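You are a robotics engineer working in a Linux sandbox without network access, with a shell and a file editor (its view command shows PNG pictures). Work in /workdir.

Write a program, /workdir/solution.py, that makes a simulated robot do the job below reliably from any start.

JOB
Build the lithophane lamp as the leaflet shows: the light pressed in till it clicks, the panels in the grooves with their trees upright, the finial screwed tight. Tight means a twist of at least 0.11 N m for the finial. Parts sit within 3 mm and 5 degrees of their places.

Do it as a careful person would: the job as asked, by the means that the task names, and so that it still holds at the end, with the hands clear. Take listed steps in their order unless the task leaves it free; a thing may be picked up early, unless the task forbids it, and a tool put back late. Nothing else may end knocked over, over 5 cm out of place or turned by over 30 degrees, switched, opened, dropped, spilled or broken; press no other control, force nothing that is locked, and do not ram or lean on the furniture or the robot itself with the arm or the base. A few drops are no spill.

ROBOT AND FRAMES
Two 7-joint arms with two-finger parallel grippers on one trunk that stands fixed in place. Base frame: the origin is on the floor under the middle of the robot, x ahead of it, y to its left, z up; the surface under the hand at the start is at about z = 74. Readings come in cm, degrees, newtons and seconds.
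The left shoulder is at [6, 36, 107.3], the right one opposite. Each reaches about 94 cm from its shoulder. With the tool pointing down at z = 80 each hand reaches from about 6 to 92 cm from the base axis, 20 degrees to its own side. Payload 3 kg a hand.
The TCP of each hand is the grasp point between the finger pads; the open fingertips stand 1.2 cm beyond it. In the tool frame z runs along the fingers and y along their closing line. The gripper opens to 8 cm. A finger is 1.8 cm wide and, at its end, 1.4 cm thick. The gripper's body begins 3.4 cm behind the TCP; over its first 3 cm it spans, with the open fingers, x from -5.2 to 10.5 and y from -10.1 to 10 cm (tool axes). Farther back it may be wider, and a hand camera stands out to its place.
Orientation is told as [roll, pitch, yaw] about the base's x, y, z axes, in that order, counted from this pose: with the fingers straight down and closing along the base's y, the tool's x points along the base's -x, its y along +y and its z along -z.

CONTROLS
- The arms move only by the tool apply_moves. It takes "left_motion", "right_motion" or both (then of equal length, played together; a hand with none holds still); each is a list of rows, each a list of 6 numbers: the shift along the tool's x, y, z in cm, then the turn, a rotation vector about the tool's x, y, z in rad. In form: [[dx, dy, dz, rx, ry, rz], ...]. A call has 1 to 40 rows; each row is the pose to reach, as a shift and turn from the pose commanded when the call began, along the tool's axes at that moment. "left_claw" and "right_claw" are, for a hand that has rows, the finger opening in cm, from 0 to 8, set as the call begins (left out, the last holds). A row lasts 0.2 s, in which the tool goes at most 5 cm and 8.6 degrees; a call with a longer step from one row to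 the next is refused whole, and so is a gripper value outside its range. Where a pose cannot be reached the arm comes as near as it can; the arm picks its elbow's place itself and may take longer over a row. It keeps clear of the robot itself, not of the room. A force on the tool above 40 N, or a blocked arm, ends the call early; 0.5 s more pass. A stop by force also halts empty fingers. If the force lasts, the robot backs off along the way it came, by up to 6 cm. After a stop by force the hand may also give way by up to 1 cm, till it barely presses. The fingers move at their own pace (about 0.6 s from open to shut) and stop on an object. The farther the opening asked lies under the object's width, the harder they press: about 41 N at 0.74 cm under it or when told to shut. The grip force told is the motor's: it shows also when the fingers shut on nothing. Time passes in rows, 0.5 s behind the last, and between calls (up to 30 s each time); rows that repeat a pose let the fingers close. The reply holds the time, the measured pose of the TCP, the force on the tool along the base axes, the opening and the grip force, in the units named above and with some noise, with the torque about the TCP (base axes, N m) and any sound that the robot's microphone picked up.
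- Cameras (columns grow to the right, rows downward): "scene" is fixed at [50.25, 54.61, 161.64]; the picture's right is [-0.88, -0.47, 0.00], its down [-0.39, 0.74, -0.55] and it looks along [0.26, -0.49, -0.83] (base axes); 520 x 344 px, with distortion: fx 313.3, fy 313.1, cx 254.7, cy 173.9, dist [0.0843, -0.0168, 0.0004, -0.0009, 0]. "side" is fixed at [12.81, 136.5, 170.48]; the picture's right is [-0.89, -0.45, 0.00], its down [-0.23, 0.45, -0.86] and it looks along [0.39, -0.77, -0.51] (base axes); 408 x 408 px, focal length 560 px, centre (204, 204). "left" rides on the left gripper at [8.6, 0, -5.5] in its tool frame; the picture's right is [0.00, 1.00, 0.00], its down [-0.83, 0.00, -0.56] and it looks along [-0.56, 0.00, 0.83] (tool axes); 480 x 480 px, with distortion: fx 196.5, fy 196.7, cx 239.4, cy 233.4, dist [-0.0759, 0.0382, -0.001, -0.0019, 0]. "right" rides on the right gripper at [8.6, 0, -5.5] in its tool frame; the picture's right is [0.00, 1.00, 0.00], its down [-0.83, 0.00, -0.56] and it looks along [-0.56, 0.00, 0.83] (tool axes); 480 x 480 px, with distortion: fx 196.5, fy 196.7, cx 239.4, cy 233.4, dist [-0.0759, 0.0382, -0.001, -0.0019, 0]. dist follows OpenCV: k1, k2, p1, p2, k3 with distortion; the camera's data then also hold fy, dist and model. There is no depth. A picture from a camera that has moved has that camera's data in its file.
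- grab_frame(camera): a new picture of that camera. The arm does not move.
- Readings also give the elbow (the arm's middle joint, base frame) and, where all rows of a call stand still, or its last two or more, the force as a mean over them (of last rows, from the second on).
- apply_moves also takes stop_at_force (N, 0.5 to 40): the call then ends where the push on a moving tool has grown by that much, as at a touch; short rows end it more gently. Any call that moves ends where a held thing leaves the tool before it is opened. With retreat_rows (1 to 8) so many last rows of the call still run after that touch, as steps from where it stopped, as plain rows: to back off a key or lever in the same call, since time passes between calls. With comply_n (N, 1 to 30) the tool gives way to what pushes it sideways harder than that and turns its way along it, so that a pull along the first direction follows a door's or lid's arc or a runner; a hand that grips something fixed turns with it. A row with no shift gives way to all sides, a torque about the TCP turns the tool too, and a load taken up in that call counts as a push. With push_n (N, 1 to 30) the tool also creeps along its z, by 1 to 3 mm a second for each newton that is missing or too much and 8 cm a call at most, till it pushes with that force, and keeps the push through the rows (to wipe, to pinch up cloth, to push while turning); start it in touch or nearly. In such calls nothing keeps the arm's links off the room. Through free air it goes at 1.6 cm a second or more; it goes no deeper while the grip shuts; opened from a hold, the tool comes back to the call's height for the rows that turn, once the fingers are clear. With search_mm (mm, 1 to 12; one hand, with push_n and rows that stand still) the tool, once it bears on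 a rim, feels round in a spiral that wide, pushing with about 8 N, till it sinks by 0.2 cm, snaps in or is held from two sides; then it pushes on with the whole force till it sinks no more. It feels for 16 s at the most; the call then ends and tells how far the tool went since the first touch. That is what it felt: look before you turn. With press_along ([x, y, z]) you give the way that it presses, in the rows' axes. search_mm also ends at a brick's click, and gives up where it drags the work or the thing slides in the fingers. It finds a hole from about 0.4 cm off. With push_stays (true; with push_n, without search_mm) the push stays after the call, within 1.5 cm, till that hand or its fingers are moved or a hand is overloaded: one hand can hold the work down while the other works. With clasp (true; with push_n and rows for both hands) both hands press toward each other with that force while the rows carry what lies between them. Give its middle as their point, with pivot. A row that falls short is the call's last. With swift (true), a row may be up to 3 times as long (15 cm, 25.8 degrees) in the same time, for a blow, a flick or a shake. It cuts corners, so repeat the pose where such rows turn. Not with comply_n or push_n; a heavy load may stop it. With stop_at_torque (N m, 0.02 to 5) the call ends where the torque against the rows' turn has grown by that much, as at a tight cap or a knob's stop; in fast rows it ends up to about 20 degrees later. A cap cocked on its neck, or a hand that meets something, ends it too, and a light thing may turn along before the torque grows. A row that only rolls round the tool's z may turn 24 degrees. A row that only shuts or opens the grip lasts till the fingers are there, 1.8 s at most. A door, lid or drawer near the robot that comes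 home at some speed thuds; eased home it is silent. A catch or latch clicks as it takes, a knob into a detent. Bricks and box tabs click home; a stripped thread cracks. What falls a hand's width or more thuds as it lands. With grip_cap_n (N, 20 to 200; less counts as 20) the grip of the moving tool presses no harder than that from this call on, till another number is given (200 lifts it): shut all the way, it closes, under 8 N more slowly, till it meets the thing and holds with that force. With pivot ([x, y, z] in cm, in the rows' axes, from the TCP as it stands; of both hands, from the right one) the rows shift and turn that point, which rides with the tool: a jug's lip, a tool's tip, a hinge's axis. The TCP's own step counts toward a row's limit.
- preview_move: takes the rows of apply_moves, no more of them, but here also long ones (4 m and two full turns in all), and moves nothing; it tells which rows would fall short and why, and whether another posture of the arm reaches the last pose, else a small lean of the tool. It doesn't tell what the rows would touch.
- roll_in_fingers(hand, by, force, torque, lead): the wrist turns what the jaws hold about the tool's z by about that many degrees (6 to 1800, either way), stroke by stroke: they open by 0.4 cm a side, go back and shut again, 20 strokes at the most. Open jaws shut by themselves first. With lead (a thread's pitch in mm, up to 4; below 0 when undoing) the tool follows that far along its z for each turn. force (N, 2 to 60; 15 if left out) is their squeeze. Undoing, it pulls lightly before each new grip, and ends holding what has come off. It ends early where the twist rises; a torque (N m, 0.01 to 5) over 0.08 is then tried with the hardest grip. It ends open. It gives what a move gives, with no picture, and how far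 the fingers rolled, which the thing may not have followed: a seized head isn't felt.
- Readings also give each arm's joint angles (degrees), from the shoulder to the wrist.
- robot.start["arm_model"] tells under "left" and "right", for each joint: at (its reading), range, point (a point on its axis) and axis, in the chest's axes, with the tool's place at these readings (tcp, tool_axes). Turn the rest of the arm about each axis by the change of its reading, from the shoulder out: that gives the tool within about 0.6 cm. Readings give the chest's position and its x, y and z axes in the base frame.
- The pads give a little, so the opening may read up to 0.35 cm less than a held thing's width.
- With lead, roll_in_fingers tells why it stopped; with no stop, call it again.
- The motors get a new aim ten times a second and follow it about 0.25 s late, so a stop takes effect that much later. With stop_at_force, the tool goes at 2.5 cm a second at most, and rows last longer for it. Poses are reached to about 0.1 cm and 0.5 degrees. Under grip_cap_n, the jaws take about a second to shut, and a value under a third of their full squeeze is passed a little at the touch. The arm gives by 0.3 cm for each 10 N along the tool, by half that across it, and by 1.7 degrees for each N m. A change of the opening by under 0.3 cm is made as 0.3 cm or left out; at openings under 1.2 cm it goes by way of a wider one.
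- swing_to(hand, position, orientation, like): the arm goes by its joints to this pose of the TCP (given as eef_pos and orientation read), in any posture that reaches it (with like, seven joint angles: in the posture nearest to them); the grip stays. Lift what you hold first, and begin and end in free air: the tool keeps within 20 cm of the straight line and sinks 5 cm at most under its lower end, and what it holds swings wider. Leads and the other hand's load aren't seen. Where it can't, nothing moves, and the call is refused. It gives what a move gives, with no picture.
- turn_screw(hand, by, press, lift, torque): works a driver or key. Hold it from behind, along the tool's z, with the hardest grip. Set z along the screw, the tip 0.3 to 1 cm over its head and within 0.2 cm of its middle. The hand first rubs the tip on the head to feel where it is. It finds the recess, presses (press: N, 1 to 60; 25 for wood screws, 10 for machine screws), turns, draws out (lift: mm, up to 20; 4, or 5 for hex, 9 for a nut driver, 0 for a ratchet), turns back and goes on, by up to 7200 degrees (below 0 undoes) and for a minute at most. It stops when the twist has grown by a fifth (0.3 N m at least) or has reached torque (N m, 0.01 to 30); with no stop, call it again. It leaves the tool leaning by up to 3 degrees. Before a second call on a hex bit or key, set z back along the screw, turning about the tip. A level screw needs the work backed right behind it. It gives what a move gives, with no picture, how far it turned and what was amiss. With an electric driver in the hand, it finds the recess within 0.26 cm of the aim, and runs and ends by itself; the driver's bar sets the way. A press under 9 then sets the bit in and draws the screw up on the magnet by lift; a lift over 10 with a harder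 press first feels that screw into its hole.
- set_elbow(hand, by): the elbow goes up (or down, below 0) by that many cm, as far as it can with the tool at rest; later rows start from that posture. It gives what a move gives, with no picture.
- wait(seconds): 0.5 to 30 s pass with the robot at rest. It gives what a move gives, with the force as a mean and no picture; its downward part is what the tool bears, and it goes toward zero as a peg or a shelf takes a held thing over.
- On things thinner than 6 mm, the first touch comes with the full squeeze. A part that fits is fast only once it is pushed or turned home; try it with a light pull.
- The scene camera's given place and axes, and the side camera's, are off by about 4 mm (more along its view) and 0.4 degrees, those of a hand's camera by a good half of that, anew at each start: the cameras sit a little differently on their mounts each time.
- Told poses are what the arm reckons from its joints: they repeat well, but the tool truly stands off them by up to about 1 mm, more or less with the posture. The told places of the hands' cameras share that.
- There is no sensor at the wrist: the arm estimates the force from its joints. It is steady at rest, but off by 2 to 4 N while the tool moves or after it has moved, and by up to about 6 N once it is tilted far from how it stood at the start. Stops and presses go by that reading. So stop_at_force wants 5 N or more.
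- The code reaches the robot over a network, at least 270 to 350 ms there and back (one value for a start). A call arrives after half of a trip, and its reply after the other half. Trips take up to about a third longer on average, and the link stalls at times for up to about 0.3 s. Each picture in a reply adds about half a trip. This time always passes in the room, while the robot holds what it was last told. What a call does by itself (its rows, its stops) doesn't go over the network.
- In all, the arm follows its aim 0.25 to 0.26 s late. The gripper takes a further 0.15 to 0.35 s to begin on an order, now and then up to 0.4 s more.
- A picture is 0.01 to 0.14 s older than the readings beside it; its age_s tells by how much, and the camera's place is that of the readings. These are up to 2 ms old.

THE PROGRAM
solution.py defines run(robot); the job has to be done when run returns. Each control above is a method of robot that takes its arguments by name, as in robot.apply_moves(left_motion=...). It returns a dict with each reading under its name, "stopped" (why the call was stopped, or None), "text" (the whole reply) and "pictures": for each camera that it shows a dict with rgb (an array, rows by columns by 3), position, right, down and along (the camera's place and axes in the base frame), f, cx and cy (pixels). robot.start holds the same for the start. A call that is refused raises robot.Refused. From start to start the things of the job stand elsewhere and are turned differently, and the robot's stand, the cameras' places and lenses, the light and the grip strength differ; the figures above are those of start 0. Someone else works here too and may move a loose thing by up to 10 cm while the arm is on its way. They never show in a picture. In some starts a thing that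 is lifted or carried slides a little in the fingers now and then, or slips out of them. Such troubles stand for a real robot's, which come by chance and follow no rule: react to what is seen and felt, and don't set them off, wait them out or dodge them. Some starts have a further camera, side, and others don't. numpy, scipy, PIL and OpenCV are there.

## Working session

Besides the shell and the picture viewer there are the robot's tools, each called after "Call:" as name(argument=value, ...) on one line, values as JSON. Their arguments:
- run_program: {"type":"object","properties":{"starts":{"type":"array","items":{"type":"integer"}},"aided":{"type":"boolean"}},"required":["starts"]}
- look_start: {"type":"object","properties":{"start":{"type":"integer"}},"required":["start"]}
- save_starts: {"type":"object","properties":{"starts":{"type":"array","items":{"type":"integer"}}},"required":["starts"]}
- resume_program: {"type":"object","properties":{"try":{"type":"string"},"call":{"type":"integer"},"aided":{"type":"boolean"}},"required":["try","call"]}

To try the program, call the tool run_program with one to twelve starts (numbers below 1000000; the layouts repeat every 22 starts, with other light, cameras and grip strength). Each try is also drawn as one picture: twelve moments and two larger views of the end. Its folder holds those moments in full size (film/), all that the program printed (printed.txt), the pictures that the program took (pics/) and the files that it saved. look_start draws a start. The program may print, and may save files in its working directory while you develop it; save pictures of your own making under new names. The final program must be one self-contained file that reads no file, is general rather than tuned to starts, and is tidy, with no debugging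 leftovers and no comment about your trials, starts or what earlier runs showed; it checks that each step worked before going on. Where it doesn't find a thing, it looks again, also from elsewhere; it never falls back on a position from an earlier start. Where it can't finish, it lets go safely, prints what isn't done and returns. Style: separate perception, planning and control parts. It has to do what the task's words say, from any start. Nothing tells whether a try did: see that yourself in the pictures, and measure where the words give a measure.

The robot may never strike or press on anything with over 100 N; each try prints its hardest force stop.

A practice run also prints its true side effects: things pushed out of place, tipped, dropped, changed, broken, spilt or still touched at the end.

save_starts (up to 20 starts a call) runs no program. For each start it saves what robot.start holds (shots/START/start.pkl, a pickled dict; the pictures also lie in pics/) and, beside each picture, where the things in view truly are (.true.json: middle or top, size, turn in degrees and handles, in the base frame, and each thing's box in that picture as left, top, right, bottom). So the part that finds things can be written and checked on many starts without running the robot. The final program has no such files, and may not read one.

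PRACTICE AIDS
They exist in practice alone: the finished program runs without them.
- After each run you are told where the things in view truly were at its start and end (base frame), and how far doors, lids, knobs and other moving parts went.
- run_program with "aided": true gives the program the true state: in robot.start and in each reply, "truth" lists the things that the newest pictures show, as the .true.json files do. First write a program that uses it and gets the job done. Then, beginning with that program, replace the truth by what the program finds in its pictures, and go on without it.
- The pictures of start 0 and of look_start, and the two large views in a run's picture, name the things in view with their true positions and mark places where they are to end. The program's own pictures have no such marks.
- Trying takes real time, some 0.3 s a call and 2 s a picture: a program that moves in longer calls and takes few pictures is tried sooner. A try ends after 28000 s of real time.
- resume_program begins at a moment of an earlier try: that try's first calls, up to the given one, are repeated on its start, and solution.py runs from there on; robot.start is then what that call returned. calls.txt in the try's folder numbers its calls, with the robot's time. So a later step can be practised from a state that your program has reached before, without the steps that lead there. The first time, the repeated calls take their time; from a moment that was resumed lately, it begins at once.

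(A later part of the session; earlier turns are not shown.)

```bash
cd /workdir && cat src/70_job.py
```

```text
# --------------------------------------------------------------------------------------
# The job
# --------------------------------------------------------------------------------------

TIGHT = 0.11


class Job:
    def __init__(self, robot):
        self.link = Link(robot)
        self.arms = {side: Arm(self.link, side) for side in SHOULDER}
        self.arm = self.arms["left"]
        self.lamp = Lamp()
        self.loose, self.lost = [], []
        self.searches, self.tight = 0, False
        self.held = self.grip = self.origin = None

    @property
    def things(self):
        return self.loose + self.lamp.parts

    def note(self, *a):
        pass

    # ---- moving about ----

    def use(self, side):
        """Parks the other arm and goes on with this one."""
        if self.arm.side != side:
            self.park()
            self.arm = self.arms[side]

    def park(self):
        self.arm.travel(tool_pose((50, MIDDLE + 35 * OUTWARD[self.arm.side], TABLE + 28)))

    def choose(self, options, opening, ignored=()):
        """Takes the best of some (side, tool pose), and that arm."""
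        choice = best_pose(options, opening, [part for part in self.things if part not in ignored])
        if choice is None:
            raise Trouble("no hand can get there")
        self.use(choice[0])
        return choice[1]

    def look_from(self, pose, travel=False):
        arm, claw = self.arm, None if self.held else 8
        while clearance(pose, 8, self.things) < 1.5:
            pose = raised(pose, 1)
        if travel or lean_of(arm.aim @ TOOL_DOWN) > 25:
            arm.travel(pose, claw=claw)
        else:
            top = max(pose[2, 3], arm.aim[2, 3])
            arm.move(at_height(arm.aim, top))
            arm.move(at_height(pose, top), pose, claw=claw)
        return arm.look()

    # ---- finding the loose parts ----

    def sweep(self, side, shapes, x=80):
        """Looks over one arm's half of the table, and notes the loose parts of these shapes."""
        self.use(side)
        views = [self.look_from(viewpoint((x, MIDDLE + y * OUTWARD[side], TABLE + 5), 0, 31, 7), travel=True)
                 for y in (34, 20, 6)]
        near, far = sorted(MIDDLE + y * OUTWARD[side] for y in (-8, 56))
        for shape in shapes:
            racked = shape in (POST, PANEL)
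            self.remember(shape, search(views, shape, TABLE if shape is BASE else BOARD, (45, near), (93, far),
                                        [RACK] * racked, 7 if racked else 3))

    def remember(self, shape, found):
        """Keeps the best sightings apart from the lamp, as many as there are such parts left."""
        found = found + [part for part in self.loose if part.shape is shape]
        kept = []
        for part in sorted(found, key=lambda part: -part.support):
            if not self.lamp.covers(part.point()) and all(length(part.point() - other.point()) > 3 for other in kept):
                kept.append(part)
        left = (4 if shape in (POST, PANEL) else 1) - self.lamp.count(shape)
        self.loose = [part for part in self.loose if part.shape is not shape] + sorted(kept[:left], key=lambda part: part.point()[0])

    def look_for(self, lost):
        """Looks all round the place where a part was last."""
        shape, spot = lost.shape, np.r_[lost.point()[:2], BOARD]
        self.use(nearer_side(spot))
        self.searches += 1
        ahead = bearing(self.arm.side, spot) + (0, 20, -20)[self.searches % 3]
        views = [self.look_from(viewpoint(spot + (0, 0, 2), ahead + yaw, 25, tilt), travel=True)
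                 for yaw, tilt in ((-45, 0), (-15, 10), (15, -8), (45, 0))]
        if shape in (POST, PANEL):
            found = search_fallen(views, shape, spot, self.things)
        else:
            found = [part for height in (BOARD, TABLE)
                     for part in search(views, shape, height, spot - 13, spot + 13, self.things)]
        if found:
            self.loose.insert(0, max(found, key=lambda part: part.support))
            self.lost.remove(lost)
            self.note("found", self.loose[0])

    def find(self, shape):
        """Takes a loose part of a shape off the list; looks for lost ones first, and everywhere if there is none."""
        for lost in [part for part in self.lost if part.shape is shape]:
            self.look_for(lost)
        sides = sorted(self.arms, key=lambda side: side != self.arm.side)
        for x, side in itertools.product((80, 66), sides):
            if not any(part.shape is shape for part in self.loose):
                self.sweep(side, [shape], x)
        for part in self.loose:
            if part.shape is shape:
                self.loose.remove(part)
                return part
        raise Trouble(f"no {shape.name} is to be seen")

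    # ---- measuring the lamp ----

    def track_lamp(self, views, radius, mounts=()):
        if not self.lamp.track(views, radius, [self.held] if self.held else [], mounts):
            raise LampMoved("the lamp is not where it was")

    def search_lamp(self):
        """Looks for the lamp from above, all round its last place."""
        for x in (0, -8, 8):
            views = [self.look_from(viewpoint(self.lamp.base.point() + (x, y, 5), 0, 31, 7), travel=True)
                     for y in (-7, 7)]
            if self.lamp.track(views, 13):
                return

    def calibrate(self, side):
        """Finds how this arm's camera is mounted, from pictures of the base all round."""
        self.use(side)
        middle = self.lamp.base.point()
        centre = middle + 3 * unit((SHOULDER[side] - middle) * (1, 1, 0))
        stations = [(0, 20), (0, 10), (80, 10), (-85, 10), (-170, 10), (-170, 21), (-80, 21)]
        poses = [tool_pose(centre + (0, 0, z), bearing(side, middle) + yaw * OUTWARD[side]) for yaw, z in stations]
        self.arm.mount = mount = Mount()
        try:
            self.track_lamp([self.look_from(pose, travel=pose is poses[0]) for pose in poses], 1.0, [mount])
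            mount.known = True
        finally:
            self.arm.mount = mount if mount.known else Mount()

    def inspect(self):
        """Measures the lamp as it stands, from two sides."""
        side, lamp = self.arm.side, self.lamp
        roofed = lamp.count(ROOF)
        height = 9 if roofed else 6 if lamp.count(POST) else 2
        yaw = yaw_of(squared(lamp.base, turn("z", bearing(side, lamp.base.point()) / 2)))
        poses = [viewpoint(lamp.base.point(z=height), yaw - angle * OUTWARD[side], 19 + 5 * roofed, 15 * roofed)
                 for angle in (0, 90)]
        poses.sort(key=lambda pose: abs(wrap(yaw_of(pose) - yaw_of(self.arm.aim))))
        views = [self.look_from(pose, travel=length(place(pose) - place(self.arm.aim)) > 20) for pose in poses]
        self.track_lamp(views, 1.5)
        return views

    # ---- handling a part ----

    def plan_grasp(self, part):
        handling = HANDLING[part.shape]
        options = approaches([frame @ shift(z=handling.grip) for frame in grip_frames(part)], TRAVEL_HEIGHT)
        return self.choose(options, handling.opening, [part])

    def measure(self, part):
        """Looks at a loose part from close by, last from just above where it is to be gripped."""
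        hover = raised(self.plan_grasp(part), 4)
        swing = upright(place(hover), -40 * OUTWARD[self.arm.side]) @ shift(*-place(hover))
        views = [self.look_from(raised(swing @ hover @ shift(4), 3), travel=True), self.look_from(hover)]
        hiding = [other for other in self.things if other is not part]
        standing = Part(part.shape, upright(part.point(z=part.shape.height), yaw_of(part.pose)) @ shift(z=-part.shape.height))
        if lean_of(part.pose) < 5 and relocate(views, standing, 1.5, 0.3, hiding + [RACK] * (part.shape in (POST, PANEL))):
            part.pose, part.support = standing.pose, standing.support
        if standing.support < 0.2:
            settle(views, part, hiding, 8)
        self.note("measure", part)
        if not is_seen(views, part) or edge_scores(views[1:], part, others=hiding)[0] < 0.14:
            self.loose.remove(part)
            self.lost.append(part)
            raise Trouble(f"the {part.shape.name} is not where it was")

    def pick(self, shape):
        handling, part = HANDLING[shape], self.find(shape)
        self.loose.append(part)
        self.measure(part)
        grasp = self.plan_grasp(part)
        origin = max(grip_frames(part), key=lambda frame: frame[:3, 1] @ grasp[:3, 1])
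        around = shift(*part.point(z=handling.grip) - place(grasp)) @ grasp
        arm, lift = self.arm, shift(*3 * way_out(origin))
        above = lift @ around
        if length(to_row(relative(arm.aim, raised(above, 1))) * (1, 1, 0, 5, 5, 5)) > 2.5:
            arm.travel(raised(above, 1))
        arm.move(above, claw=handling.opening)
        if not arm.feel(around, step=0.4) and arm.pose[2, 3] > around[2, 3] + (0.4 if lean_of(origin) < 45 else 1.5):
            raise Trouble(f"the fingers met something over the {shape.name}")
        if length(place(around) - place(grasp)) > 0.2:
            arm.feel(grasp, step=0.2)
        arm.set_fingers(0)
        if abs(arm.gap - handling.width) > 0.4:
            arm.set_fingers(handling.opening)
            raise Trouble(f"the fingers missed the {shape.name}")
        self.loose.remove(part)
        self.held, self.origin = part, origin
        self.grip = relative(arm.pose, self.origin)
        self.grip[1, 3] = 0
        arm.move(lift @ grasp, step=1)
        arm.move(at_height(lift @ grasp, TRAVEL_HEIGHT), step=2)

    def watch_held(self):
        """Measures how the held part sits in the fingers now."""
        arm, held = self.arm, self.held
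        if arm.gap < HANDLING[held.shape].width - 0.6:
            raise Slipped(f"the {held.shape.name} has left the fingers")
        views = [arm.look()]
        held.pose = arm.pose @ self.grip
        slide(views, held, -1.5, 0.4, self.lamp.parts)
        doubt = 2.5 if lean_of(self.origin) > 3 else 1
        fit(views, {held: spread(0.06 * doubt, 0.05, 0.2, 0.4, 0.5 * doubt, bool(held.shape.symmetry))}, self.lamp.parts)
        if is_seen(views, held):
            self.grip = relative(arm.pose, held.pose)
        held.pose = arm.pose @ self.grip
        return views

    def carrying(self, pose):
        """The tool pose that puts the held part at a pose."""
        return pose @ np.linalg.inv(self.grip)

    def sink(self, entered):
        """How far the tool may go down from the pose at which the held part enters its seat."""
        handling = HANDLING[self.held.shape]
        lowest = self.lamp.base.point(z=handling.rim)[2] + 1.35 + 0.9 * abs(entered[2, 0])
        return min(handling.depth - 0.05, entered[2, 3] - lowest)

    def plan_insertion(self):
        """The first free seat that the held part can be put into as it is gripped, and its pose on entering."""
        lamp, side, shape = self.lamp, self.arm.side, self.held.shape
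        for spot in lamp.free_spots(shape, SHOULDER[side]):
            ways = [self.carrying(lamp.entry_of(shape, spot) @ turn("z", yaw)) for yaw in symmetric_yaws(shape)]
            choice = best_pose([(side, raised(pose, -self.sink(pose))) for pose in ways if reachable(side, pose)],
                               0, self.loose if shape in (LIGHT, FINIAL) else self.things)
            if choice:
                return spot, at_height(choice[1], ways[0][2, 3]) @ self.grip
        self.put_back()
        raise Trouble(f"the {shape.name} cannot be put in as it is gripped")

    def insert(self):
        """Lowers the held part into a seat and tells which; where it meets a rim, it lifts it and aims anew."""
        arm, lamp, shape = self.arm, self.lamp, self.held.shape
        spot, facing = self.plan_insertion()
        arm.travel(self.carrying(raised(facing, 2.2)))
        for nudge in [(0, 0), (0, 0), *(0.12 * np.array(SIDES)), *(0.2 * np.array(CORNERS))]:
            self.track_lamp(self.watch_held(), 0.5)
            entry = Part(shape, lamp.entry_of(shape, spot) @ shift(*nudge))
            entered = self.carrying(squared(entry, facing))
            arm.feel(raised(entered, 0.5), step=0.4)
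            self.note("aim", entry)
            sink = self.sink(entered)
            if arm.feel(raised(entered, -min(sink, 1.5)), step=0.15) and sink > 1.5:
                arm.feel(raised(entered, -sink), step=0.4)
            self.track_lamp(self.watch_held(), 0.3)
            sunk = entry.point()[2] - self.held.point()[2]
            self.note("sunk", sunk)
            if sunk > HANDLING[shape].enough:
                return spot
            arm.move(raised(arm.aim, max(sunk, 0) + 1), step=1)
        raise Trouble(f"the {shape.name} does not go in")

    def release(self):
        part, self.held = self.held, None
        self.arm.set_fingers(HANDLING[part.shape].opening)
        return part

    def put_back(self):
        """Sets the held part down where it was taken."""
        home = self.carrying(self.origin)
        self.arm.travel(raised(home, 4))
        self.arm.feel(home)
        self.held.pose = self.origin
        self.loose.append(self.release())

    def check(self, part, spot):
        """Makes sure that a part that has been let go sits in its seat."""
        lamp = self.lamp
        part.pose = raised(lamp.entry_of(part.shape, spot), -HANDLING[part.shape].depth)
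        lamp.parts.append(part)
        try:
            views = self.inspect()
        except LampMoved:
            self.search_lamp()
            views = self.inspect()
        lamp.refine(views)
        slide(views, part, -0.2, HANDLING[part.shape].depth + 0.3, lamp.parts)
        error = length(part.point() - place(lamp.seat_of(part.shape, spot)))
        self.note("check", part, error)
        if not is_seen(views, part) or error > 0.5:
            lamp.parts.remove(part)
            self.loose.insert(0, part)
            raise Trouble(f"the {part.shape.name} does not sit in its place")

    # ---- the steps ----

    def find_base(self):
        if not self.loose:
            for side in ("right", "left"):
                self.sweep(side, (BASE, *HANDLING))
        self.lamp.parts.append(self.find(BASE))

    def calibrate_nearer(self):
        """Calibrates the camera of the nearer arm that still needs it."""
        sides = [side for side, arm in self.arms.items() if not arm.mount.known]
        self.calibrate(nearer_side(self.lamp.base.point(), sides))

    def install(self, shape):
        if not self.held:
            self.pick(shape)
        spot = self.insert()
        self.check(self.release(), spot)

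    def over_light(self, height, opening):
        frames = [upright(self.lamp.parts[1].point(z=height), yaw) for yaw in symmetric_yaws(LIGHT)]
        pose = self.choose(approaches(frames, TABLE + 8), opening, self.lamp.parts)
        self.arm.move(at_height(pose, self.arm.aim[2, 3]), raised(pose, 2), claw=opening)
        self.arm.set_fingers(opening)
        self.track_lamp([self.arm.look()], 0.3)
        return pose

    def click_light(self):
        """Presses the light harder and harder with the shut fingers until it is heard to take."""
        touch = self.over_light(LIGHT.height + 1.2, 0)
        arm = self.arm
        arm.feel(raised(touch, 0.2))
        for depth in np.arange(0.3, 3, 0.25):
            arm.feel(raised(touch, -depth), step=0.07, force=25)
            if self.link.latched or arm.force > 35:
                break
        self.note("click", self.link.latched, depth, arm.reading("force"))
        arm.move(raised(touch, 2), step=0.5)
        if not self.link.latched:
            raise Trouble("the light has not clicked")

    def fetch_base(self):
        """Carries the base by its light to where both hands reach it."""
        grasp = self.over_light(2.4, 6)
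        arm, base = self.arm, self.lamp.base
        arm.feel(at_height(grasp, base.point(z=BASE.height)[2] + 1.25 + 0.9 * abs(grasp[2, 0])), step=0.2)
        arm.set_fingers(0)
        start = arm.pose
        grip = relative(start, base.pose)
        spot = max((np.array([56, MIDDLE + y, TABLE]) for y in (0, -6, 6)),
                   key=lambda spot: min([15] + [length(part.point() - spot) for part in self.loose]))
        goal = upright(spot, 90 * round(yaw_of(base.pose) / 90)) @ np.linalg.inv(grip)
        try:
            arm.move(raised(start, 1.5), step=0.5)
            arm.move(shift(-np.clip(start[0, 3] - spot[0], 0, 10)) @ raised(start, 1.5), raised(goal, 1.5), step=1.5)
            arm.feel(raised(goal, 0.2), step=0.1)
        finally:
            self.lamp.move_to(upright((*place(arm.pose @ grip)[:2], TABLE), yaw_of(arm.pose @ grip)))
            arm.set_fingers(6)
            self.inspect()

    def start_finial(self):
        if not self.held:
            self.pick(FINIAL)
        self.insert()
        self.lamp.parts.append(self.held)
        self.held = None
        self.arm.roll(360, 1.45 * TIGHT)
        self.watch_finial()

    def watch_finial(self):
        """Measures the finial on its stud; tells how far it stands above its seat."""
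        views, finial = [self.arm.look()], self.lamp.parts[-1]
        self.track_lamp(views, 1.5)
        slide(views, finial, -0.8, 0.3)
        fit(views, {finial: spread(0.1, 0.1, 0.2, 1, 1, 0)}, self.lamp.parts)
        if not is_seen(views, finial):
            self.lamp.parts.remove(finial)
            raise Trouble("the finial is not on its stud")
        return local(self.lamp.seat_of(FINIAL, (0, 0)), finial.point())[2]

    def tighten_finial(self):
        arm, finial = self.arm, self.lamp.parts[-1]
        yaw = bearing(arm.side, finial.point()) - 10 * OUTWARD[arm.side]

        def grasp():
            return tool_pose(finial.point(z=1.5), yaw)

        if length(place(grasp()) - place(arm.aim)) > 1.5:
            arm.travel(raised(grasp(), 2.5))
        for _ in range(10):
            arm.move(grasp(), step=1)
            resisted = arm.roll(540, 1.45 * TIGHT)
            gap = self.watch_finial()
            self.note("roll", resisted, gap)
            if resisted and gap < 0.3:
                break
        else:
            raise Trouble("the finial does not run down its stud")
        for degrees in (6, 8, 12, 20, 30, 45):
            arm.move(grasp(), step=1)
            twist = arm.twist(degrees)
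            self.note("twist", twist, self.watch_finial())
            if twist > 1.3 * TIGHT:
                self.check(self.lamp.parts.pop(), (0, 0))
                self.tight = True
                return
        raise Trouble("the finial does not get tight")

    def open_steps(self):
        """The names and actions of the steps that are still to do, in their order."""
        count, known = self.lamp.count, [arm.mount.known for arm in self.arms.values()]
        near = count(POST) or count(BASE) and self.lamp.base.point()[0] < 60
        steps = [("find the base", count(BASE), self.find_base),
                 ("measure the base", any(known), self.calibrate_nearer),
                 ("put the light in", count(LIGHT), lambda: self.install(LIGHT)),
                 ("press the light till it clicks", self.link.latched or count(POST), self.click_light),
                 ("bring the base within reach", near, self.fetch_base),
                 ("measure the base with the other hand", all(known), self.calibrate_nearer),
                 ("put the posts in", count(POST) == 4, lambda: self.install(POST)),
                 ("put the panels in", count(PANEL) == 4, lambda: self.install(PANEL)),
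                 ("put the roof on", count(ROOF), lambda: self.install(ROOF)),
                 ("start the finial on its stud", count(FINIAL), self.start_finial),
                 ("screw the finial tight", self.tight, self.tighten_finial)]
        return [(name, action) for name, done, action in steps if not done]

    def recover(self, trouble):
        if isinstance(trouble, Slipped) and self.held:
            part = self.release()
            part.pose = self.arm.pose @ self.grip
            if self.lamp.covers(part.point()):
                self.check(part, self.lamp.free_spots(part.shape, part.point())[-1])
            else:
                self.lost.append(part)
        if isinstance(trouble, LampMoved):
            self.search_lamp()

    def work(self):
        """Takes one step after another until all are done or too many go wrong."""
        troubles, total = [], 0
        while self.open_steps() and len(troubles) < 5 and total < 20:
            name, action = self.open_steps()[0]
            try:
                if troubles:
                    self.recover(troubles[-1])
                action()
                troubles = []
            except Trouble as trouble:
                print(f"{name}: {trouble}")
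                self.note("trouble", name, trouble)
                troubles.append(trouble)
                total += 1

    def clear_hands(self):
        try:
            if self.held:
                self.put_back()
            self.park()
        except Trouble as trouble:
            print(f"clear the hands: {trouble}")


def run(robot):
    job = Job(robot)
    job.work()
    job.clear_hands()
    undone = [name for name, _ in job.open_steps()]
    print("Not done: " + "; ".join(undone) if undone else "The lamp is built.")
```

```bash
cd /workdir && cat dev/mk.sh dev/spy.py dev/rec.py dev/res.py dev/drop2.py dev/ed.py dev/sp.sh; cat dev/summ.py; cat dev/lib.py; ls runs
```

```text
cd /workdir && cat src/[0-8]*.py $1 dev/spy.py dev/rec.py > solution.py && python -c "import ast;ast.parse(open('solution.py').read())"

# ---- development: estimates against truth ----
import time as _time
np.set_printoptions(precision=2,suppress=True,linewidth=200)
_N={'lamp':'lamp base','base':'lamp base','light':'puck light','post':'grooved post','panel':'picture panel','roof':'lamp roof','finial':'finial'}
_out=open('spy.txt','w')
def _say(*a):
    t=[o['time_s'] for n,k,o in REC.log if isinstance(o,dict) and 'time_s' in o][-1]
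    print(len(REC.log)-1,t,*a,file=_out,flush=True)
def _cmp(p):
    o=REC.log[-1][2]; c=p.point(z=(p.shape.height or 2.4)/2); T=[t for t in (o.get('truth') or []) if t['name']==_N[p.shape.name]]
    s='%s %s s%.2f'%(p.shape.name,c,p.support)
    if T:
        t=min(T,key=lambda t:length(t['centre']-c)); s+=' err %s yaw %.1f lean %.1f/%s'%(c-t['centre'],wrap(yaw_of(p.pose)-t['yaw'],90) if p.shape.symmetry else 0,lean_of(p.pose),t['tilt'])
    return s
def _note(self,*a):
    b=[]
    for x in a:
        if isinstance(x,Part): x=_cmp(x)
        elif isinstance(x,dict): x=[l for l in x['text'].split('\n') if not l.startswith(('left_','right_','chest','time_s','left joints','right joints'))]
        elif isinstance(x,np.ndarray) and x.shape==(4,4): x=to_row(relative(x,self.arm.pose))
        elif isinstance(x,float): x=round(x,3)
        b.append(x)
    _say('##',*b)
Job.note=_note
_fit=fit
def fit(views,free,*a,**k):
    _fit(views,free,*a,**k)
    import sys
    if sys._getframe(1).f_code.co_name in('settle','refine'): return
    for p in free:
        _say('   ',_cmp(p) if isinstance(p,Part) else ('mount',to_row(p.pose)*[1,1,1,57.3,57.3,57.3]))
def _wrap(name):
    f=getattr(Job,name)
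    def g(self,*a,**k):
        _say(name,*[x.name if isinstance(x,Shape) else x for x in a if isinstance(x,(Shape,str,tuple,int))]); return f(self,*a,**k)
    setattr(Job,name,g)
for _n in ('calibrate','inspect','pick','watch_held','insert','sweep','search_lamp','look_for'): _wrap(_n)
_call=Link.call
def _c(self,control,**k):
    o=_call(self,control,**k)
    if o['stopped'] or o.get('heard') or 'reach' in o['text']:
        h='left' if 'left_motion' in k or k.get('hand')=='left' else 'right'
        _say('  !',o[h+'_eef_pos'],o[h+'_force'],(o['stopped'] or '')[15:90],o.get('heard') or '','REACH'*('reach' in o['text']))
    return o
Link.call=_c

# ---- development wrapper: records every call ----
import pickle as _pk, traceback as _tb
_run = run
class _Rec:
    def __init__(s, r): s.r=r; s.start=r.start; s.Refused=r.Refused; s.log=[('start',{},{k:v for k,v in r.start.items() if k not in('pictures',)})]
    def __getattr__(s, n):
        def f(**k):
            try: o=getattr(s.r,n)(**k)
            except s.Refused as e: s.log.append((n,k,str(e))); print('REFUSED',n,str(e)[:200]); raise
            s.log.append((n,k,o)); return o
        return f
def run(robot):
    global REC
    REC=_Rec(robot)
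    try: _run(REC)
    except Exception: print(_tb.format_exc()[-700:])
    finally: _pk.dump(REC.log,open('log.pkl','wb'))
# usage: res.py rundir [extra.py]  -> builds a solution.py that takes its state from the truth at a resumed moment
import sys,subprocess
exec(open('/workdir/dev/lib.py').read())
V,M,log=loadrun(sys.argv[1])
s='''
_M=%r
_init=Job.__init__
def _tp(truth):
    o=[]
    for t in truth:
        sh={'lamp base':BASE,'puck light':LIGHT,'grooved post':POST,'picture panel':PANEL,'lamp roof':ROOF,'finial':FINIAL}.get(t['name'])
        if sh:
            p=Part(sh,upright((*t['centre'][:2],t['foot_top_z'][0]),t['yaw']+90*(sh is PANEL))); p.support=.3; p.t=t; o.append(p)
    return o
def _i(self,robot):
    _init(self,robot)
    for h,a in self.arms.items(): a.mount.pose=from_row(_M[h]); a.mount.known=True
    P=_tp(robot.grab_frame(camera='scene')['truth'])
    P.sort(key=lambda p:[BASE,*HANDLING].index(p.shape))
    self.lamp.parts=P[:1]; self.lamp.parts=[p for p in P if self.lamp.covers(p.point())]
    if not self.lamp.count(LIGHT) and self.lamp.count(POST): self.lamp.parts.insert(1,Part(LIGHT,self.lamp.seat_of(LIGHT,(0,0))))
    self.loose=[p for p in P if p not in self.lamp.parts and p.t['tilt']<2]
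    self.lost=[Part(p.shape,at_height(p.pose,BOARD)) for p in P if p not in self.lamp.parts and p.t['tilt']>=2]
    self.link.latched=self.lamp.base.point()[0]<62
    self.arm=min(self.arms.values(),key=lambda a:-length(place(a.pose)-(50,MIDDLE+35*OUTWARD[a.side],102)))
Job.__init__=_i
'''%{h:to_row(m.pose).tolist() for h,m in M.items()}
if len(sys.argv)>2: s+=open(sys.argv[2]).read()
open('/tmp/extra.py','w').write(s)
subprocess.run('sh /workdir/dev/mk.sh /tmp/extra.py',shell=True)

_pick=Job.pick; _done=set()
def _p(self,shape):
    _pick(self,shape)
    key=(shape.name,self.lamp.count(shape))
    if shape in (POST,PANEL) and key not in _done:
        _done.add(key); rng=np.random.default_rng(int(self.link.readings['time_s']*10))
        self.arm.move(self.carrying(self.origin@shift(*rng.normal(0,.35,2),rng.uniform(2.5,5))@turn('xy',rng.normal(0,2,2))))
        self.arm.set_fingers(HANDLING[shape].opening)
        raise Slipped('test drop')
Job.pick=_p
def sub(f,*pairs):
    f=f if f[0]=='/' else '/workdir/'+f; s=open(f).read()
    for a,b in zip(pairs[::2],pairs[1::2]):
        assert s.count(a)==1,(s.count(a),a)
        s=s.replace(a,b)
    open(f,'w').write(s)
def between(f,a,b,new):
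    f=f if f[0]=='/' else '/workdir/'+f; s=open(f).read(); i=s.index(a); j=s.index(b,i+1) if b else len(s)
    open(f,'w').write(s[:i]+new+s[j:])
# usage: sp.sh rundir from-pattern [n]
awk "/$2/{p=1} p" $1/spy.txt | tr -s ' ' | sed -E 's/\(.* hand\): the force on the tool changed by as much as was asked.{0,6}/TOUCH/; s/\[ /[/g; s/ \]/]/g; s/^([0-9]+) [0-9.]+/\1/' | cut -c1-220 | head -${3:-1000}
import sys,re,pickle,numpy as np
# one short summary for each run folder
for d in sys.argv[1:]:
    L=open(d+'/spy.txt').read().split('\n')
    g=lambda k:[l.split('## '+k)[1].split() for l in L if '## '+k in l]
    print(d[5:],'sunk',' '.join('%.1f'%float(x[0]) for x in g('sunk')),'| chk',' '.join('%.2f'%float(x[-1]) for x in g('check')).replace('0.','.'),'| twist',*[x[0] for x in g('twist')],'| click',*[x[1] for x in g('click')],'| rolls',len(g('roll')),'| touch',sum('as was asked' in l for l in L),'reach',sum('REACH' in l for l in L),'thud',sum('thud' in l for l in L))
    for l in L:
        if '## trouble' in l: print('     ',l[:150])
    log=pickle.load(open(d+'/log.pkl','rb')); T=[o['truth'] for n,k,o in log if isinstance(o,dict) and o.get('truth')]
    if T:
        T=T[-1]; b=[t for t in T if t['name']=='lamp base']
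        if b:
            b=b[0]; a=np.radians(b['yaw']); R=np.array([[np.cos(a),np.sin(a)],[-np.sin(a),np.cos(a)]]); o={}
            for t in T:
                z={'grooved post':80.2,'picture panel':80.4,'lamp roof':86.85,'finial':89.87,'puck light':76.2}.get(t['name'])
                if z:
                    q=R@(np.array(t['centre'])-b['centre'])[:2]; e=np.linalg.norm([*(q-np.round(q/4.05).clip(-1,1)*4.05),t['centre'][2]-z])
                    o.setdefault(t['name'].split()[-1],[]).append((e,abs((t['yaw']-b['yaw']+45)%90-45) if z in(80.2,80.4,86.85) else 0,t['tilt']))
            print('      true:',*['%s%d %.2f/%d/%d'%(k,len(v),*np.max(v,0)) for k,v in o.items()])
import glob,pickle,sys,types,os
import numpy as np, cv2
np.set_printoptions(precision=3,suppress=True,linewidth=170)
src=''.join(open(f).read() for f in sorted(glob.glob('/workdir/src/[0-8]*.py')))
open('/tmp/sol_all.py','w').write(src)
exec(compile(src,'/tmp/sol_all.py','exec'),globals())
def oldview(f,mounts):
    d=pickle.load(open(f,'rb')); r=d['read']; p=d['pic']
    h=min(('left','right'),key=lambda h:abs(np.linalg.norm(np.array(r[h+'_eef_pos'])-p['position'])-10.2))
    T=shift(*r[h+'_eef_pos'])@turn('xyz',r[h+'_orientation'])@TOOL_DOWN
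    v=View(p,mounts[h],Part(hand_shape(r[h+'_finger_gap']),T)); v.truth=d['truth']; v.h=h; v.name=os.path.basename(f)
    return v
NAMES={'lamp base':'BASE','puck light':'LIGHT','grooved post':'POST','picture panel':'PANEL','lamp roof':'ROOF','finial':'FINIAL'}
def tparts(truth,name=None):
    o=[]
    for t in truth:
        if t['name'] in NAMES:
            s=globals()[NAMES[t['name']]]
            if name and s.name!=name: continue
            p=Part(s,upright(np.r_[t['centre'][:2],t['foot_top_z'][0] if t['tilt']==0 and s.name in('roof','finial') else t['centre'][2]-s.height/2],t['yaw']+(90 if s.name=='panel' else 0))); p.tilt=t['tilt']; o.append(p)
    return o
def overlay(v,parts,others=(),sc=4,box=None,size=None,gam=0.6,hand=False):
    E=[v.edges(p,[*parts,*others]) for p in parts]
    P=np.vstack([v.project(e[0]) for e in E])
    if box is None:
        if len(P)==0: box=(0,0,480,480)
        else:
            lo,hi=P.min(0),P.max(0); c=(lo+hi)/2; r=min(240,max(hi-lo)/2+12); c=np.clip(c,r,480-r); box=[int(c[0]-r),int(c[1]-r),int(c[0]-r)+int(2*r),int(c[1]-r)+int(2*r)]
    if size: sc=size/(box[2]-box[0])
    im=(255*np.clip(v.image[box[1]:box[3],box[0]:box[2]]/255,0,1)**gam).astype(np.uint8)
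    im=cv2.resize(im,(round(im.shape[1]*sc),round(im.shape[0]*sc)),interpolation=cv2.INTER_CUBIC)
    for e in E:
        if not len(e[0]): continue
        off,cl=v.match(v.project(e[0]),e[1])
        for u,o,c in zip(v.project(e[0]),off,cl):
            q=((u-box[:2]+.5)*sc-.5)
            cv2.circle(im,(int(round(q[0])),int(round(q[1]))),1,(0,255,0) if c*np.exp(-o*o)>.4 else (255,0,0),-1)
    if hand:
        g=np.stack(np.meshgrid(np.arange(-30,30,.25),np.arange(-30,30,.25),[20]),-1).reshape(-1,3); g=apply(v.pose,g)
        for u in v.project(g[v.hand.hides(g,place(v.pose))]):
            q=((u-box[:2]+.5)*sc-.5); cv2.circle(im,(int(q[0]),int(q[1])),0,(0,0,255),-1)
    return np.ascontiguousarray(im[::-1,::-1])
def sheet(ims,cols,name='a'):
    H=max(i.shape[0] for i in ims);W=max(i.shape[1] for i in ims)
    ims=[cv2.copyMakeBorder(i,0,H-i.shape[0],0,W-i.shape[1],cv2.BORDER_CONSTANT) for i in ims]
    while len(ims)%cols: ims.append(np.zeros_like(ims[0]))
    cv2.imwrite('/workdir/view/'+name+'.png',np.vstack([np.hstack(ims[i:i+cols]) for i in range(0,len(ims),cols)])[...,::-1])
def row(p):
    r=to_row(p); return np.r_[r[:3],np.degrees(r[3:])]
import inspect
def tune(builder,sets,keys,rounds=3,step=0.04,refit=None,start=None):
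    """sets: list of (views, part, others). Coordinate search on the builder's keyword dims."""
    D={k:v.default for k,v in inspect.signature(builder).parameters.items()}; D.update(start or {})
    def score(D):
        sh=builder(**D); a=b=0
        for V,p,o in sets:
            q=Part(sh,p.pose)
            for v in V:
                P,n,d=v.edges(q,o)
                if len(P):
                    off,c=v.match(v.project(P),n); a+=np.sum(d*c*np.exp(-off**2)); b+=d.sum()
        return a/b
    for r in range(rounds):
        for k in keys:
            xs=np.arange(-2,3)*step; s=[score({**D,k:D[k]+x}) for x in xs]; i=int(np.argmax(s))
            dx=xs[i]
            if 0<i<4: dx+=step*0.5*(s[i+1]-s[i-1])/(2*s[i]-s[i+1]-s[i-1]+1e-12)
            D[k]=round(float(D[k]+dx),3)
        sh=builder(**D)
        for V,p,o in sets: p.shape=sh
        if refit: refit()
        print(round(score(D),3),{k:D[k] for k in keys},flush=True)
    return D
def load13(i):
    M={'left':Mount(),'right':Mount()}
    V={int(os.path.basename(f)[:2]):oldview(f,M) for f in sorted(glob.glob(f'/workdir/runs/013_start{i}/*.pkl'))}
    b=tparts(V[4].truth,'base')[0]; l=tparts(V[4].truth,'light')[0]
    R=8
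    posts=tparts(V[29].truth,'post')
    fit([V[k] for k in (6,9,12,15,18,21,24,27,29)],{b:spread(.02,.02,.01,.05,.05,.5),M['right']:spread(.25,.25,.3,.2,.2,.2)},[l]+posts,R)
    b.support0=b.support
    fit([V[4]],{b:spread(.01,.01,.01,.05,.05,.1),M['left']:spread(.25,.25,.3,.2,.2,.2)},[l],R)
    return V,M,b,l
def loadlog(d,M=None):
    log=pickle.load(open(d+'/log.pkl','rb')); M=M or {'left':Mount(),'right':Mount()}; V=[]; r=None
    for i,(n,k,o) in enumerate(log):
        if not isinstance(o,dict): continue
        if 'left_eef_pos' in o: r=o
        if n=='grab_frame' and k['camera'] in M:
            h=k['camera']; T=shift(*r[h+'_eef_pos'])@turn('xyz',r[h+'_orientation'])@TOOL_DOWN
            v=View(o['pictures'][h],M[h],Part(hand_shape(r[h+'_finger_gap']),T)); v.truth=o.get('truth'); v.h=h; v.i=i; v.t=r['time_s']; v.gap=r[h+'_finger_gap']; V.append(v)
    return V,M,log
import re
def loadrun(d):
    V,M,log=loadlog(d); side=None
    for l in open(d+'/spy.txt'):
        m=re.search(r'calibrate (\w+)',l)
        if m: side=m.group(1)
        if 'mount' in l: M[side].pose=from_row(np.array(eval(re.search(r'\[.*\]',l).group(0)))/[1,1,1,57.3,57.3,57.3])
    return {v.i:v for v in V},M,log
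002_start1
004_start0
005_start0
006_start0
007_start0
008_start0
009_start0
010_start0
011_start0
012_start0
013_start1
013_start10
013_start2
013_start3
013_start4
013_start5
013_start6
013_start7
013_start8
013_start9
014_start11
014_start12
014_start13
015_start13
016_start13
017_start13
018_start1
018_start14
018_start5
018_start6
019_start10
019_start5
020_start5
021_start10
022_start14
023_start5
024_start14
```

```bash
cd /workdir && sh dev/mk.sh && wc -l solution.py && df -h /workdir | tail -1
```

```text
1530 solution.py
/dev/vda        252G  3.2G   78G   4% /
```

Call:
run_program(starts=[15,16,17,10], aided=true)

```text
start 15: the program ran to its end; ended at 903 s after 354 calls; force stops 0; side effects: none; picture: runs/025_start15/film.png
truly, at the start (base frame, cm): lamp base middle [81.6, 12.1, 75.2], turned -91.0 degrees; grooved post middle [75.0, -17.7, 79.6], turned -96.0 degrees; picture panel middle [73.7, -7.0, 78.6], turned -96.0 degrees; grooved post middle [83.4, -18.5, 79.6], turned -96.0 degrees; picture panel middle [78.1, -7.4, 78.6], turned -96.0 degrees; grooved post middle [74.2, -25.6, 79.6], turned -96.0 degrees; picture panel middle [82.5, -7.9, 78.6], turned -96.0 degrees; grooved post middle [82.6, -26.5, 79.6], turned -96.0 degrees; picture panel middle [86.8, -8.3, 78.6], turned -96.0 degrees; lamp roof middle [78.1, 42.6, 76.9], turned -83.0 degrees; puck light middle [84.3, 28.3, 75.6], turned -83.0 degrees; finial middle [75.4, 27.2, 76.1], turned -83.0 degrees; lamp roof board middle [78.8, 36.7, 74.3], turned -83.0 degrees; lamp panel board middle [79.4, -16.1, 75.2], turned -96.0 degrees
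truly, at the end (base frame, cm): lamp base middle [56.0, 4.0, 75.2], turned -95.0 degrees; grooved post middle [52.4, 8.3, 80.2], turned -6.0 degrees; picture panel middle [56.4, 7.9, 80.4], turned -6.0 degrees; grooved post middle [51.6, 0.3, 80.2], turned -6.0 degrees; picture panel middle [60.0, 3.5, 80.4], turned -96.0 degrees; grooved post middle [60.4, 7.5, 80.2], turned -6.0 degrees; picture panel middle [52.0, 4.4, 80.4], turned -96.0 degrees; grooved post middle [59.6, -0.4, 80.2], turned -96.0 degrees; picture panel middle [55.6, 0.0, 80.4], turned -6.0 degrees; lamp roof middle [56.0, 4.0, 86.9], turned -96.0 degrees; puck light middle [56.0, 4.0, 76.2], turned -123.0 degrees; finial middle [56.0, 4.0, 89.9], turned -120.0 degrees; lamp roof board middle [78.8, 36.7, 74.3], turned -83.0 degrees; orange t-shirt middle [81.1, -47.2, 77.6], its own corners (two of the hem, then the upper outer ends) [[81.5, -55.1, 74.5], [80.7, -47.9, 74.5], [90.9, -42.3, 74.5], [73.4, -52.7, 74.5]], the middle of its top edge [83.3, -38.8, 74.9], 21% lying open; lamp panel board middle [79.4, -16.1, 75.2], turned -96.0 degrees; laundry bin middle [82.0, -47.5, 78.2], turned 0.0 degrees
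The lamp is built.

start 16: the program ran to its end; ended at 911 s after 360 calls; force stops 0; side effects: none; picture: runs/025_start16/film.png
truly, at the start (base frame, cm): lamp base middle [78.9, 9.9, 75.2], turned -84.0 degrees; grooved post middle [75.0, -18.6, 79.6], turned -90.0 degrees; picture panel middle [72.7, -8.1, 78.6], turned -90.0 degrees; grooved post middle [83.4, -18.7, 79.6], turned -90.0 degrees; picture panel middle [77.1, -8.1, 78.6], turned -90.0 degrees; grooved post middle [75.0, -26.6, 79.6], turned -90.0 degrees; picture panel middle [81.5, -8.1, 78.6], turned -90.0 degrees; grooved post middle [83.4, -26.7, 79.6], turned -90.0 degrees; picture panel middle [85.9, -8.2, 78.6], turned -90.0 degrees; lamp roof middle [82.9, 42.8, 76.9], turned -89.0 degrees; puck light middle [87.7, 27.9, 75.6], turned -89.0 degrees; finial middle [78.7, 27.7, 76.1], turned -89.0 degrees; lamp panel board middle [79.2, -16.6, 75.2], turned -90.0 degrees; orange t-shirt middle [81.1, -47.2, 77.6], its own corners (two of the hem, then the upper outer ends) [[81.6, -55.1, 74.5], [80.7, -47.9, 74.5], [90.9, -42.2, 74.5], [73.4, -52.6, 74.5]], the middle of its top edge [83.4, -38.8, 74.9], 21% lying open; laundry bin middle [82.0, -47.5, 78.2], turned 0.0 degrees; lamp roof board middle [83.0, 36.8, 74.3], turned -89.0 degrees
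truly, at the end (base frame, cm): lamp base middle [55.9, 4.1, 75.2], turned -91.0 degrees; grooved post middle [52.0, 8.2, 80.2], turned -2.0 degrees; picture panel middle [56.0, 8.1, 80.4], turned -1.0 degrees; grooved post middle [51.8, 0.2, 80.2], turned -2.0 degrees; picture panel middle [59.9, 4.0, 80.4], turned -92.0 degrees; grooved post middle [60.0, 8.0, 80.2], turned -2.0 degrees; picture panel middle [51.9, 4.2, 80.4], turned -92.0 degrees; grooved post middle [59.8, 0.0, 80.2], turned 178.0 degrees; picture panel middle [55.8, 0.1, 80.4], turned -2.0 degrees; lamp roof middle [55.9, 4.1, 86.9], turned -92.0 degrees; puck light middle [55.9, 4.1, 76.2], turned -105.0 degrees; finial middle [55.9, 4.1, 89.9], turned -122.0 degrees; orange t-shirt middle [81.1, -47.2, 77.6], its own corners (two of the hem, then the upper outer ends) [[81.6, -55.1, 74.5], [80.7, -47.9, 74.5], [90.9, -42.2, 74.5], [73.4, -52.6, 74.5]], the middle of its top edge [83.4, -38.8, 74.9], 21% lying open; lamp panel board middle [79.3, -16.6, 75.2], turned -90.0 degrees; lamp roof board middle [83.0, 36.8, 74.3], turned -89.0 degrees; laundry bin middle [82.0, -47.5, 78.2], turned 0.0 degrees
REFUSED apply_moves row 1 steps farther than a row can; nothing moved
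put the light in: the robot refused: row 1 steps farther than a row can; nothing moved
The lamp is built.

start 17: the program ran to its end; ended at 911 s after 355 calls; force stops 0; side effects: none; picture: runs/025_start17/film.png
truly, at the start (base frame, cm): lamp base middle [81.2, 9.1, 75.2], turned -112.0 degrees; grooved post middle [75.0, -18.9, 79.6], turned -90.0 degrees; picture panel middle [72.5, -8.4, 78.6], turned -90.0 degrees; grooved post middle [83.4, -18.8, 79.6], turned -90.0 degrees; picture panel middle [76.9, -8.3, 78.6], turned -90.0 degrees; grooved post middle [75.0, -26.9, 79.6], turned -90.0 degrees; picture panel middle [81.3, -8.3, 78.6], turned -90.0 degrees; grooved post middle [83.4, -26.8, 79.6], turned -90.0 degrees; picture panel middle [85.7, -8.3, 78.6], turned -90.0 degrees; lamp roof middle [81.4, 42.1, 76.9], turned -88.0 degrees; puck light middle [86.3, 27.2, 75.6], turned -88.0 degrees; finial middle [77.3, 27.0, 76.1], turned -88.0 degrees; lamp roof board middle [81.6, 36.1, 74.3], turned -88.0 degrees; lamp panel board middle [79.2, -16.8, 75.2], turned -90.0 degrees
truly, at the end (base frame, cm): lamp base middle [56.0, 4.1, 75.2], turned -106.0 degrees; grooved post middle [61.0, 6.7, 80.2], turned -17.0 degrees; picture panel middle [57.2, 7.9, 80.4], turned -17.0 degrees; grooved post middle [58.7, -0.9, 80.2], turned -108.0 degrees; picture panel middle [59.9, 2.9, 80.4], turned -107.0 degrees; grooved post middle [53.4, 9.0, 80.2], turned -17.0 degrees; picture panel middle [52.2, 5.2, 80.4], turned -107.0 degrees; grooved post middle [51.0, 1.3, 80.2], turned -18.0 degrees; picture panel middle [54.8, 0.2, 80.4], turned -17.0 degrees; lamp roof middle [56.0, 4.0, 86.8], turned -107.0 degrees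; puck light middle [56.0, 4.1, 76.2], turned -90.0 degrees; finial middle [56.0, 4.0, 89.9], turned -136.0 degrees; lamp roof board middle [81.6, 36.1, 74.3], turned -88.0 degrees; orange t-shirt middle [81.1, -47.2, 77.6], its own corners (two of the hem, then the upper outer ends) [[81.6, -55.1, 74.5], [80.7, -47.9, 74.5], [90.9, -42.2, 74.5], [73.4, -52.6, 74.5]], the middle of its top edge [83.4, -38.8, 74.9], 21% lying open; lamp panel board middle [79.1, -16.9, 75.2], turned -90.0 degrees; laundry bin middle [82.0, -47.5, 78.2], turned 0.0 degrees
The lamp is built.

start 10: the program ran to its end; ended at 981 s after 385 calls; force stops 0; side effects: none; picture: runs/025_start10/film.png
truly, at the start (base frame, cm): lamp base middle [79.6, 11.5, 75.2], turned -98.0 degrees; grooved post middle [74.6, -18.0, 79.6], turned -94.0 degrees; picture panel middle [72.9, -7.4, 78.6], turned -94.0 degrees; grooved post middle [83.0, -18.6, 79.6], turned -94.0 degrees; picture panel middle [77.3, -7.7, 78.6], turned -94.0 degrees; grooved post middle [74.1, -26.0, 79.6], turned -94.0 degrees; picture panel middle [81.7, -7.9, 78.6], turned -94.0 degrees; grooved post middle [82.4, -26.5, 79.6], turned -94.0 degrees; picture panel middle [86.1, -8.2, 78.6], turned -94.0 degrees; lamp roof middle [83.1, 41.2, 76.9], turned -89.0 degrees; puck light middle [87.8, 26.3, 75.6], turned -89.0 degrees; finial middle [78.8, 26.1, 76.1], turned -89.0 degrees; lamp panel board middle [78.9, -16.3, 75.2], turned -94.0 degrees; orange t-shirt middle [81.1, -47.2, 77.6], its own corners (two of the hem, then the upper outer ends) [[81.6, -55.1, 74.5], [80.7, -47.9, 74.5], [90.9, -42.2, 74.5], [73.4, -52.6, 74.5]], the middle of its top edge [83.4, -38.8, 74.9],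 21% lying open
truly, at the end (base frame, cm): lamp base middle [55.9, 4.0, 75.2], turned -91.0 degrees; grooved post middle [52.0, 8.1, 80.2], turned -1.0 degrees; picture panel middle [56.0, 8.0, 80.4], turned -1.0 degrees; grooved post middle [51.9, 0.1, 80.2], turned -1.0 degrees; picture panel middle [60.0, 3.9, 80.4], turned -91.0 degrees; grooved post middle [60.0, 8.0, 80.2], turned -1.0 degrees; picture panel middle [52.0, 4.1, 80.4], turned -91.0 degrees; grooved post middle [59.9, 0.0, 80.2], turned -92.0 degrees; picture panel middle [55.9, 0.0, 80.4], turned -1.0 degrees; lamp roof middle [55.9, 4.0, 86.9], turned -91.0 degrees; puck light middle [55.9, 4.0, 76.2], turned -42.0 degrees; finial middle [55.9, 4.0, 89.9], turned -121.0 degrees; orange t-shirt middle [81.1, -47.2, 77.6], its own corners (two of the hem, then the upper outer ends) [[81.6, -55.1, 74.5], [80.7, -47.9, 74.5], [90.9, -42.2, 74.5], [73.4, -52.6, 74.5]], the middle of its top edge [83.4, -38.8, 74.9], 21% lying open; lamp panel board middle [78.9, -16.3, 75.2], turned -94.0 degrees; lamp roof board middle [83.2, 35.2, 74.3], turned -89.0 degrees; laundry bin middle [82.0, -47.5, 78.2], turned 0.0 degrees
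REFUSED apply_moves row 1 steps farther than a row can; nothing moved
put the light in: the robot refused: row 1 steps farther than a row can; nothing moved
bring the base within reach: the part slipped out of the fingers
put the roof on: the roof is not where it was
The lamp is built.
```

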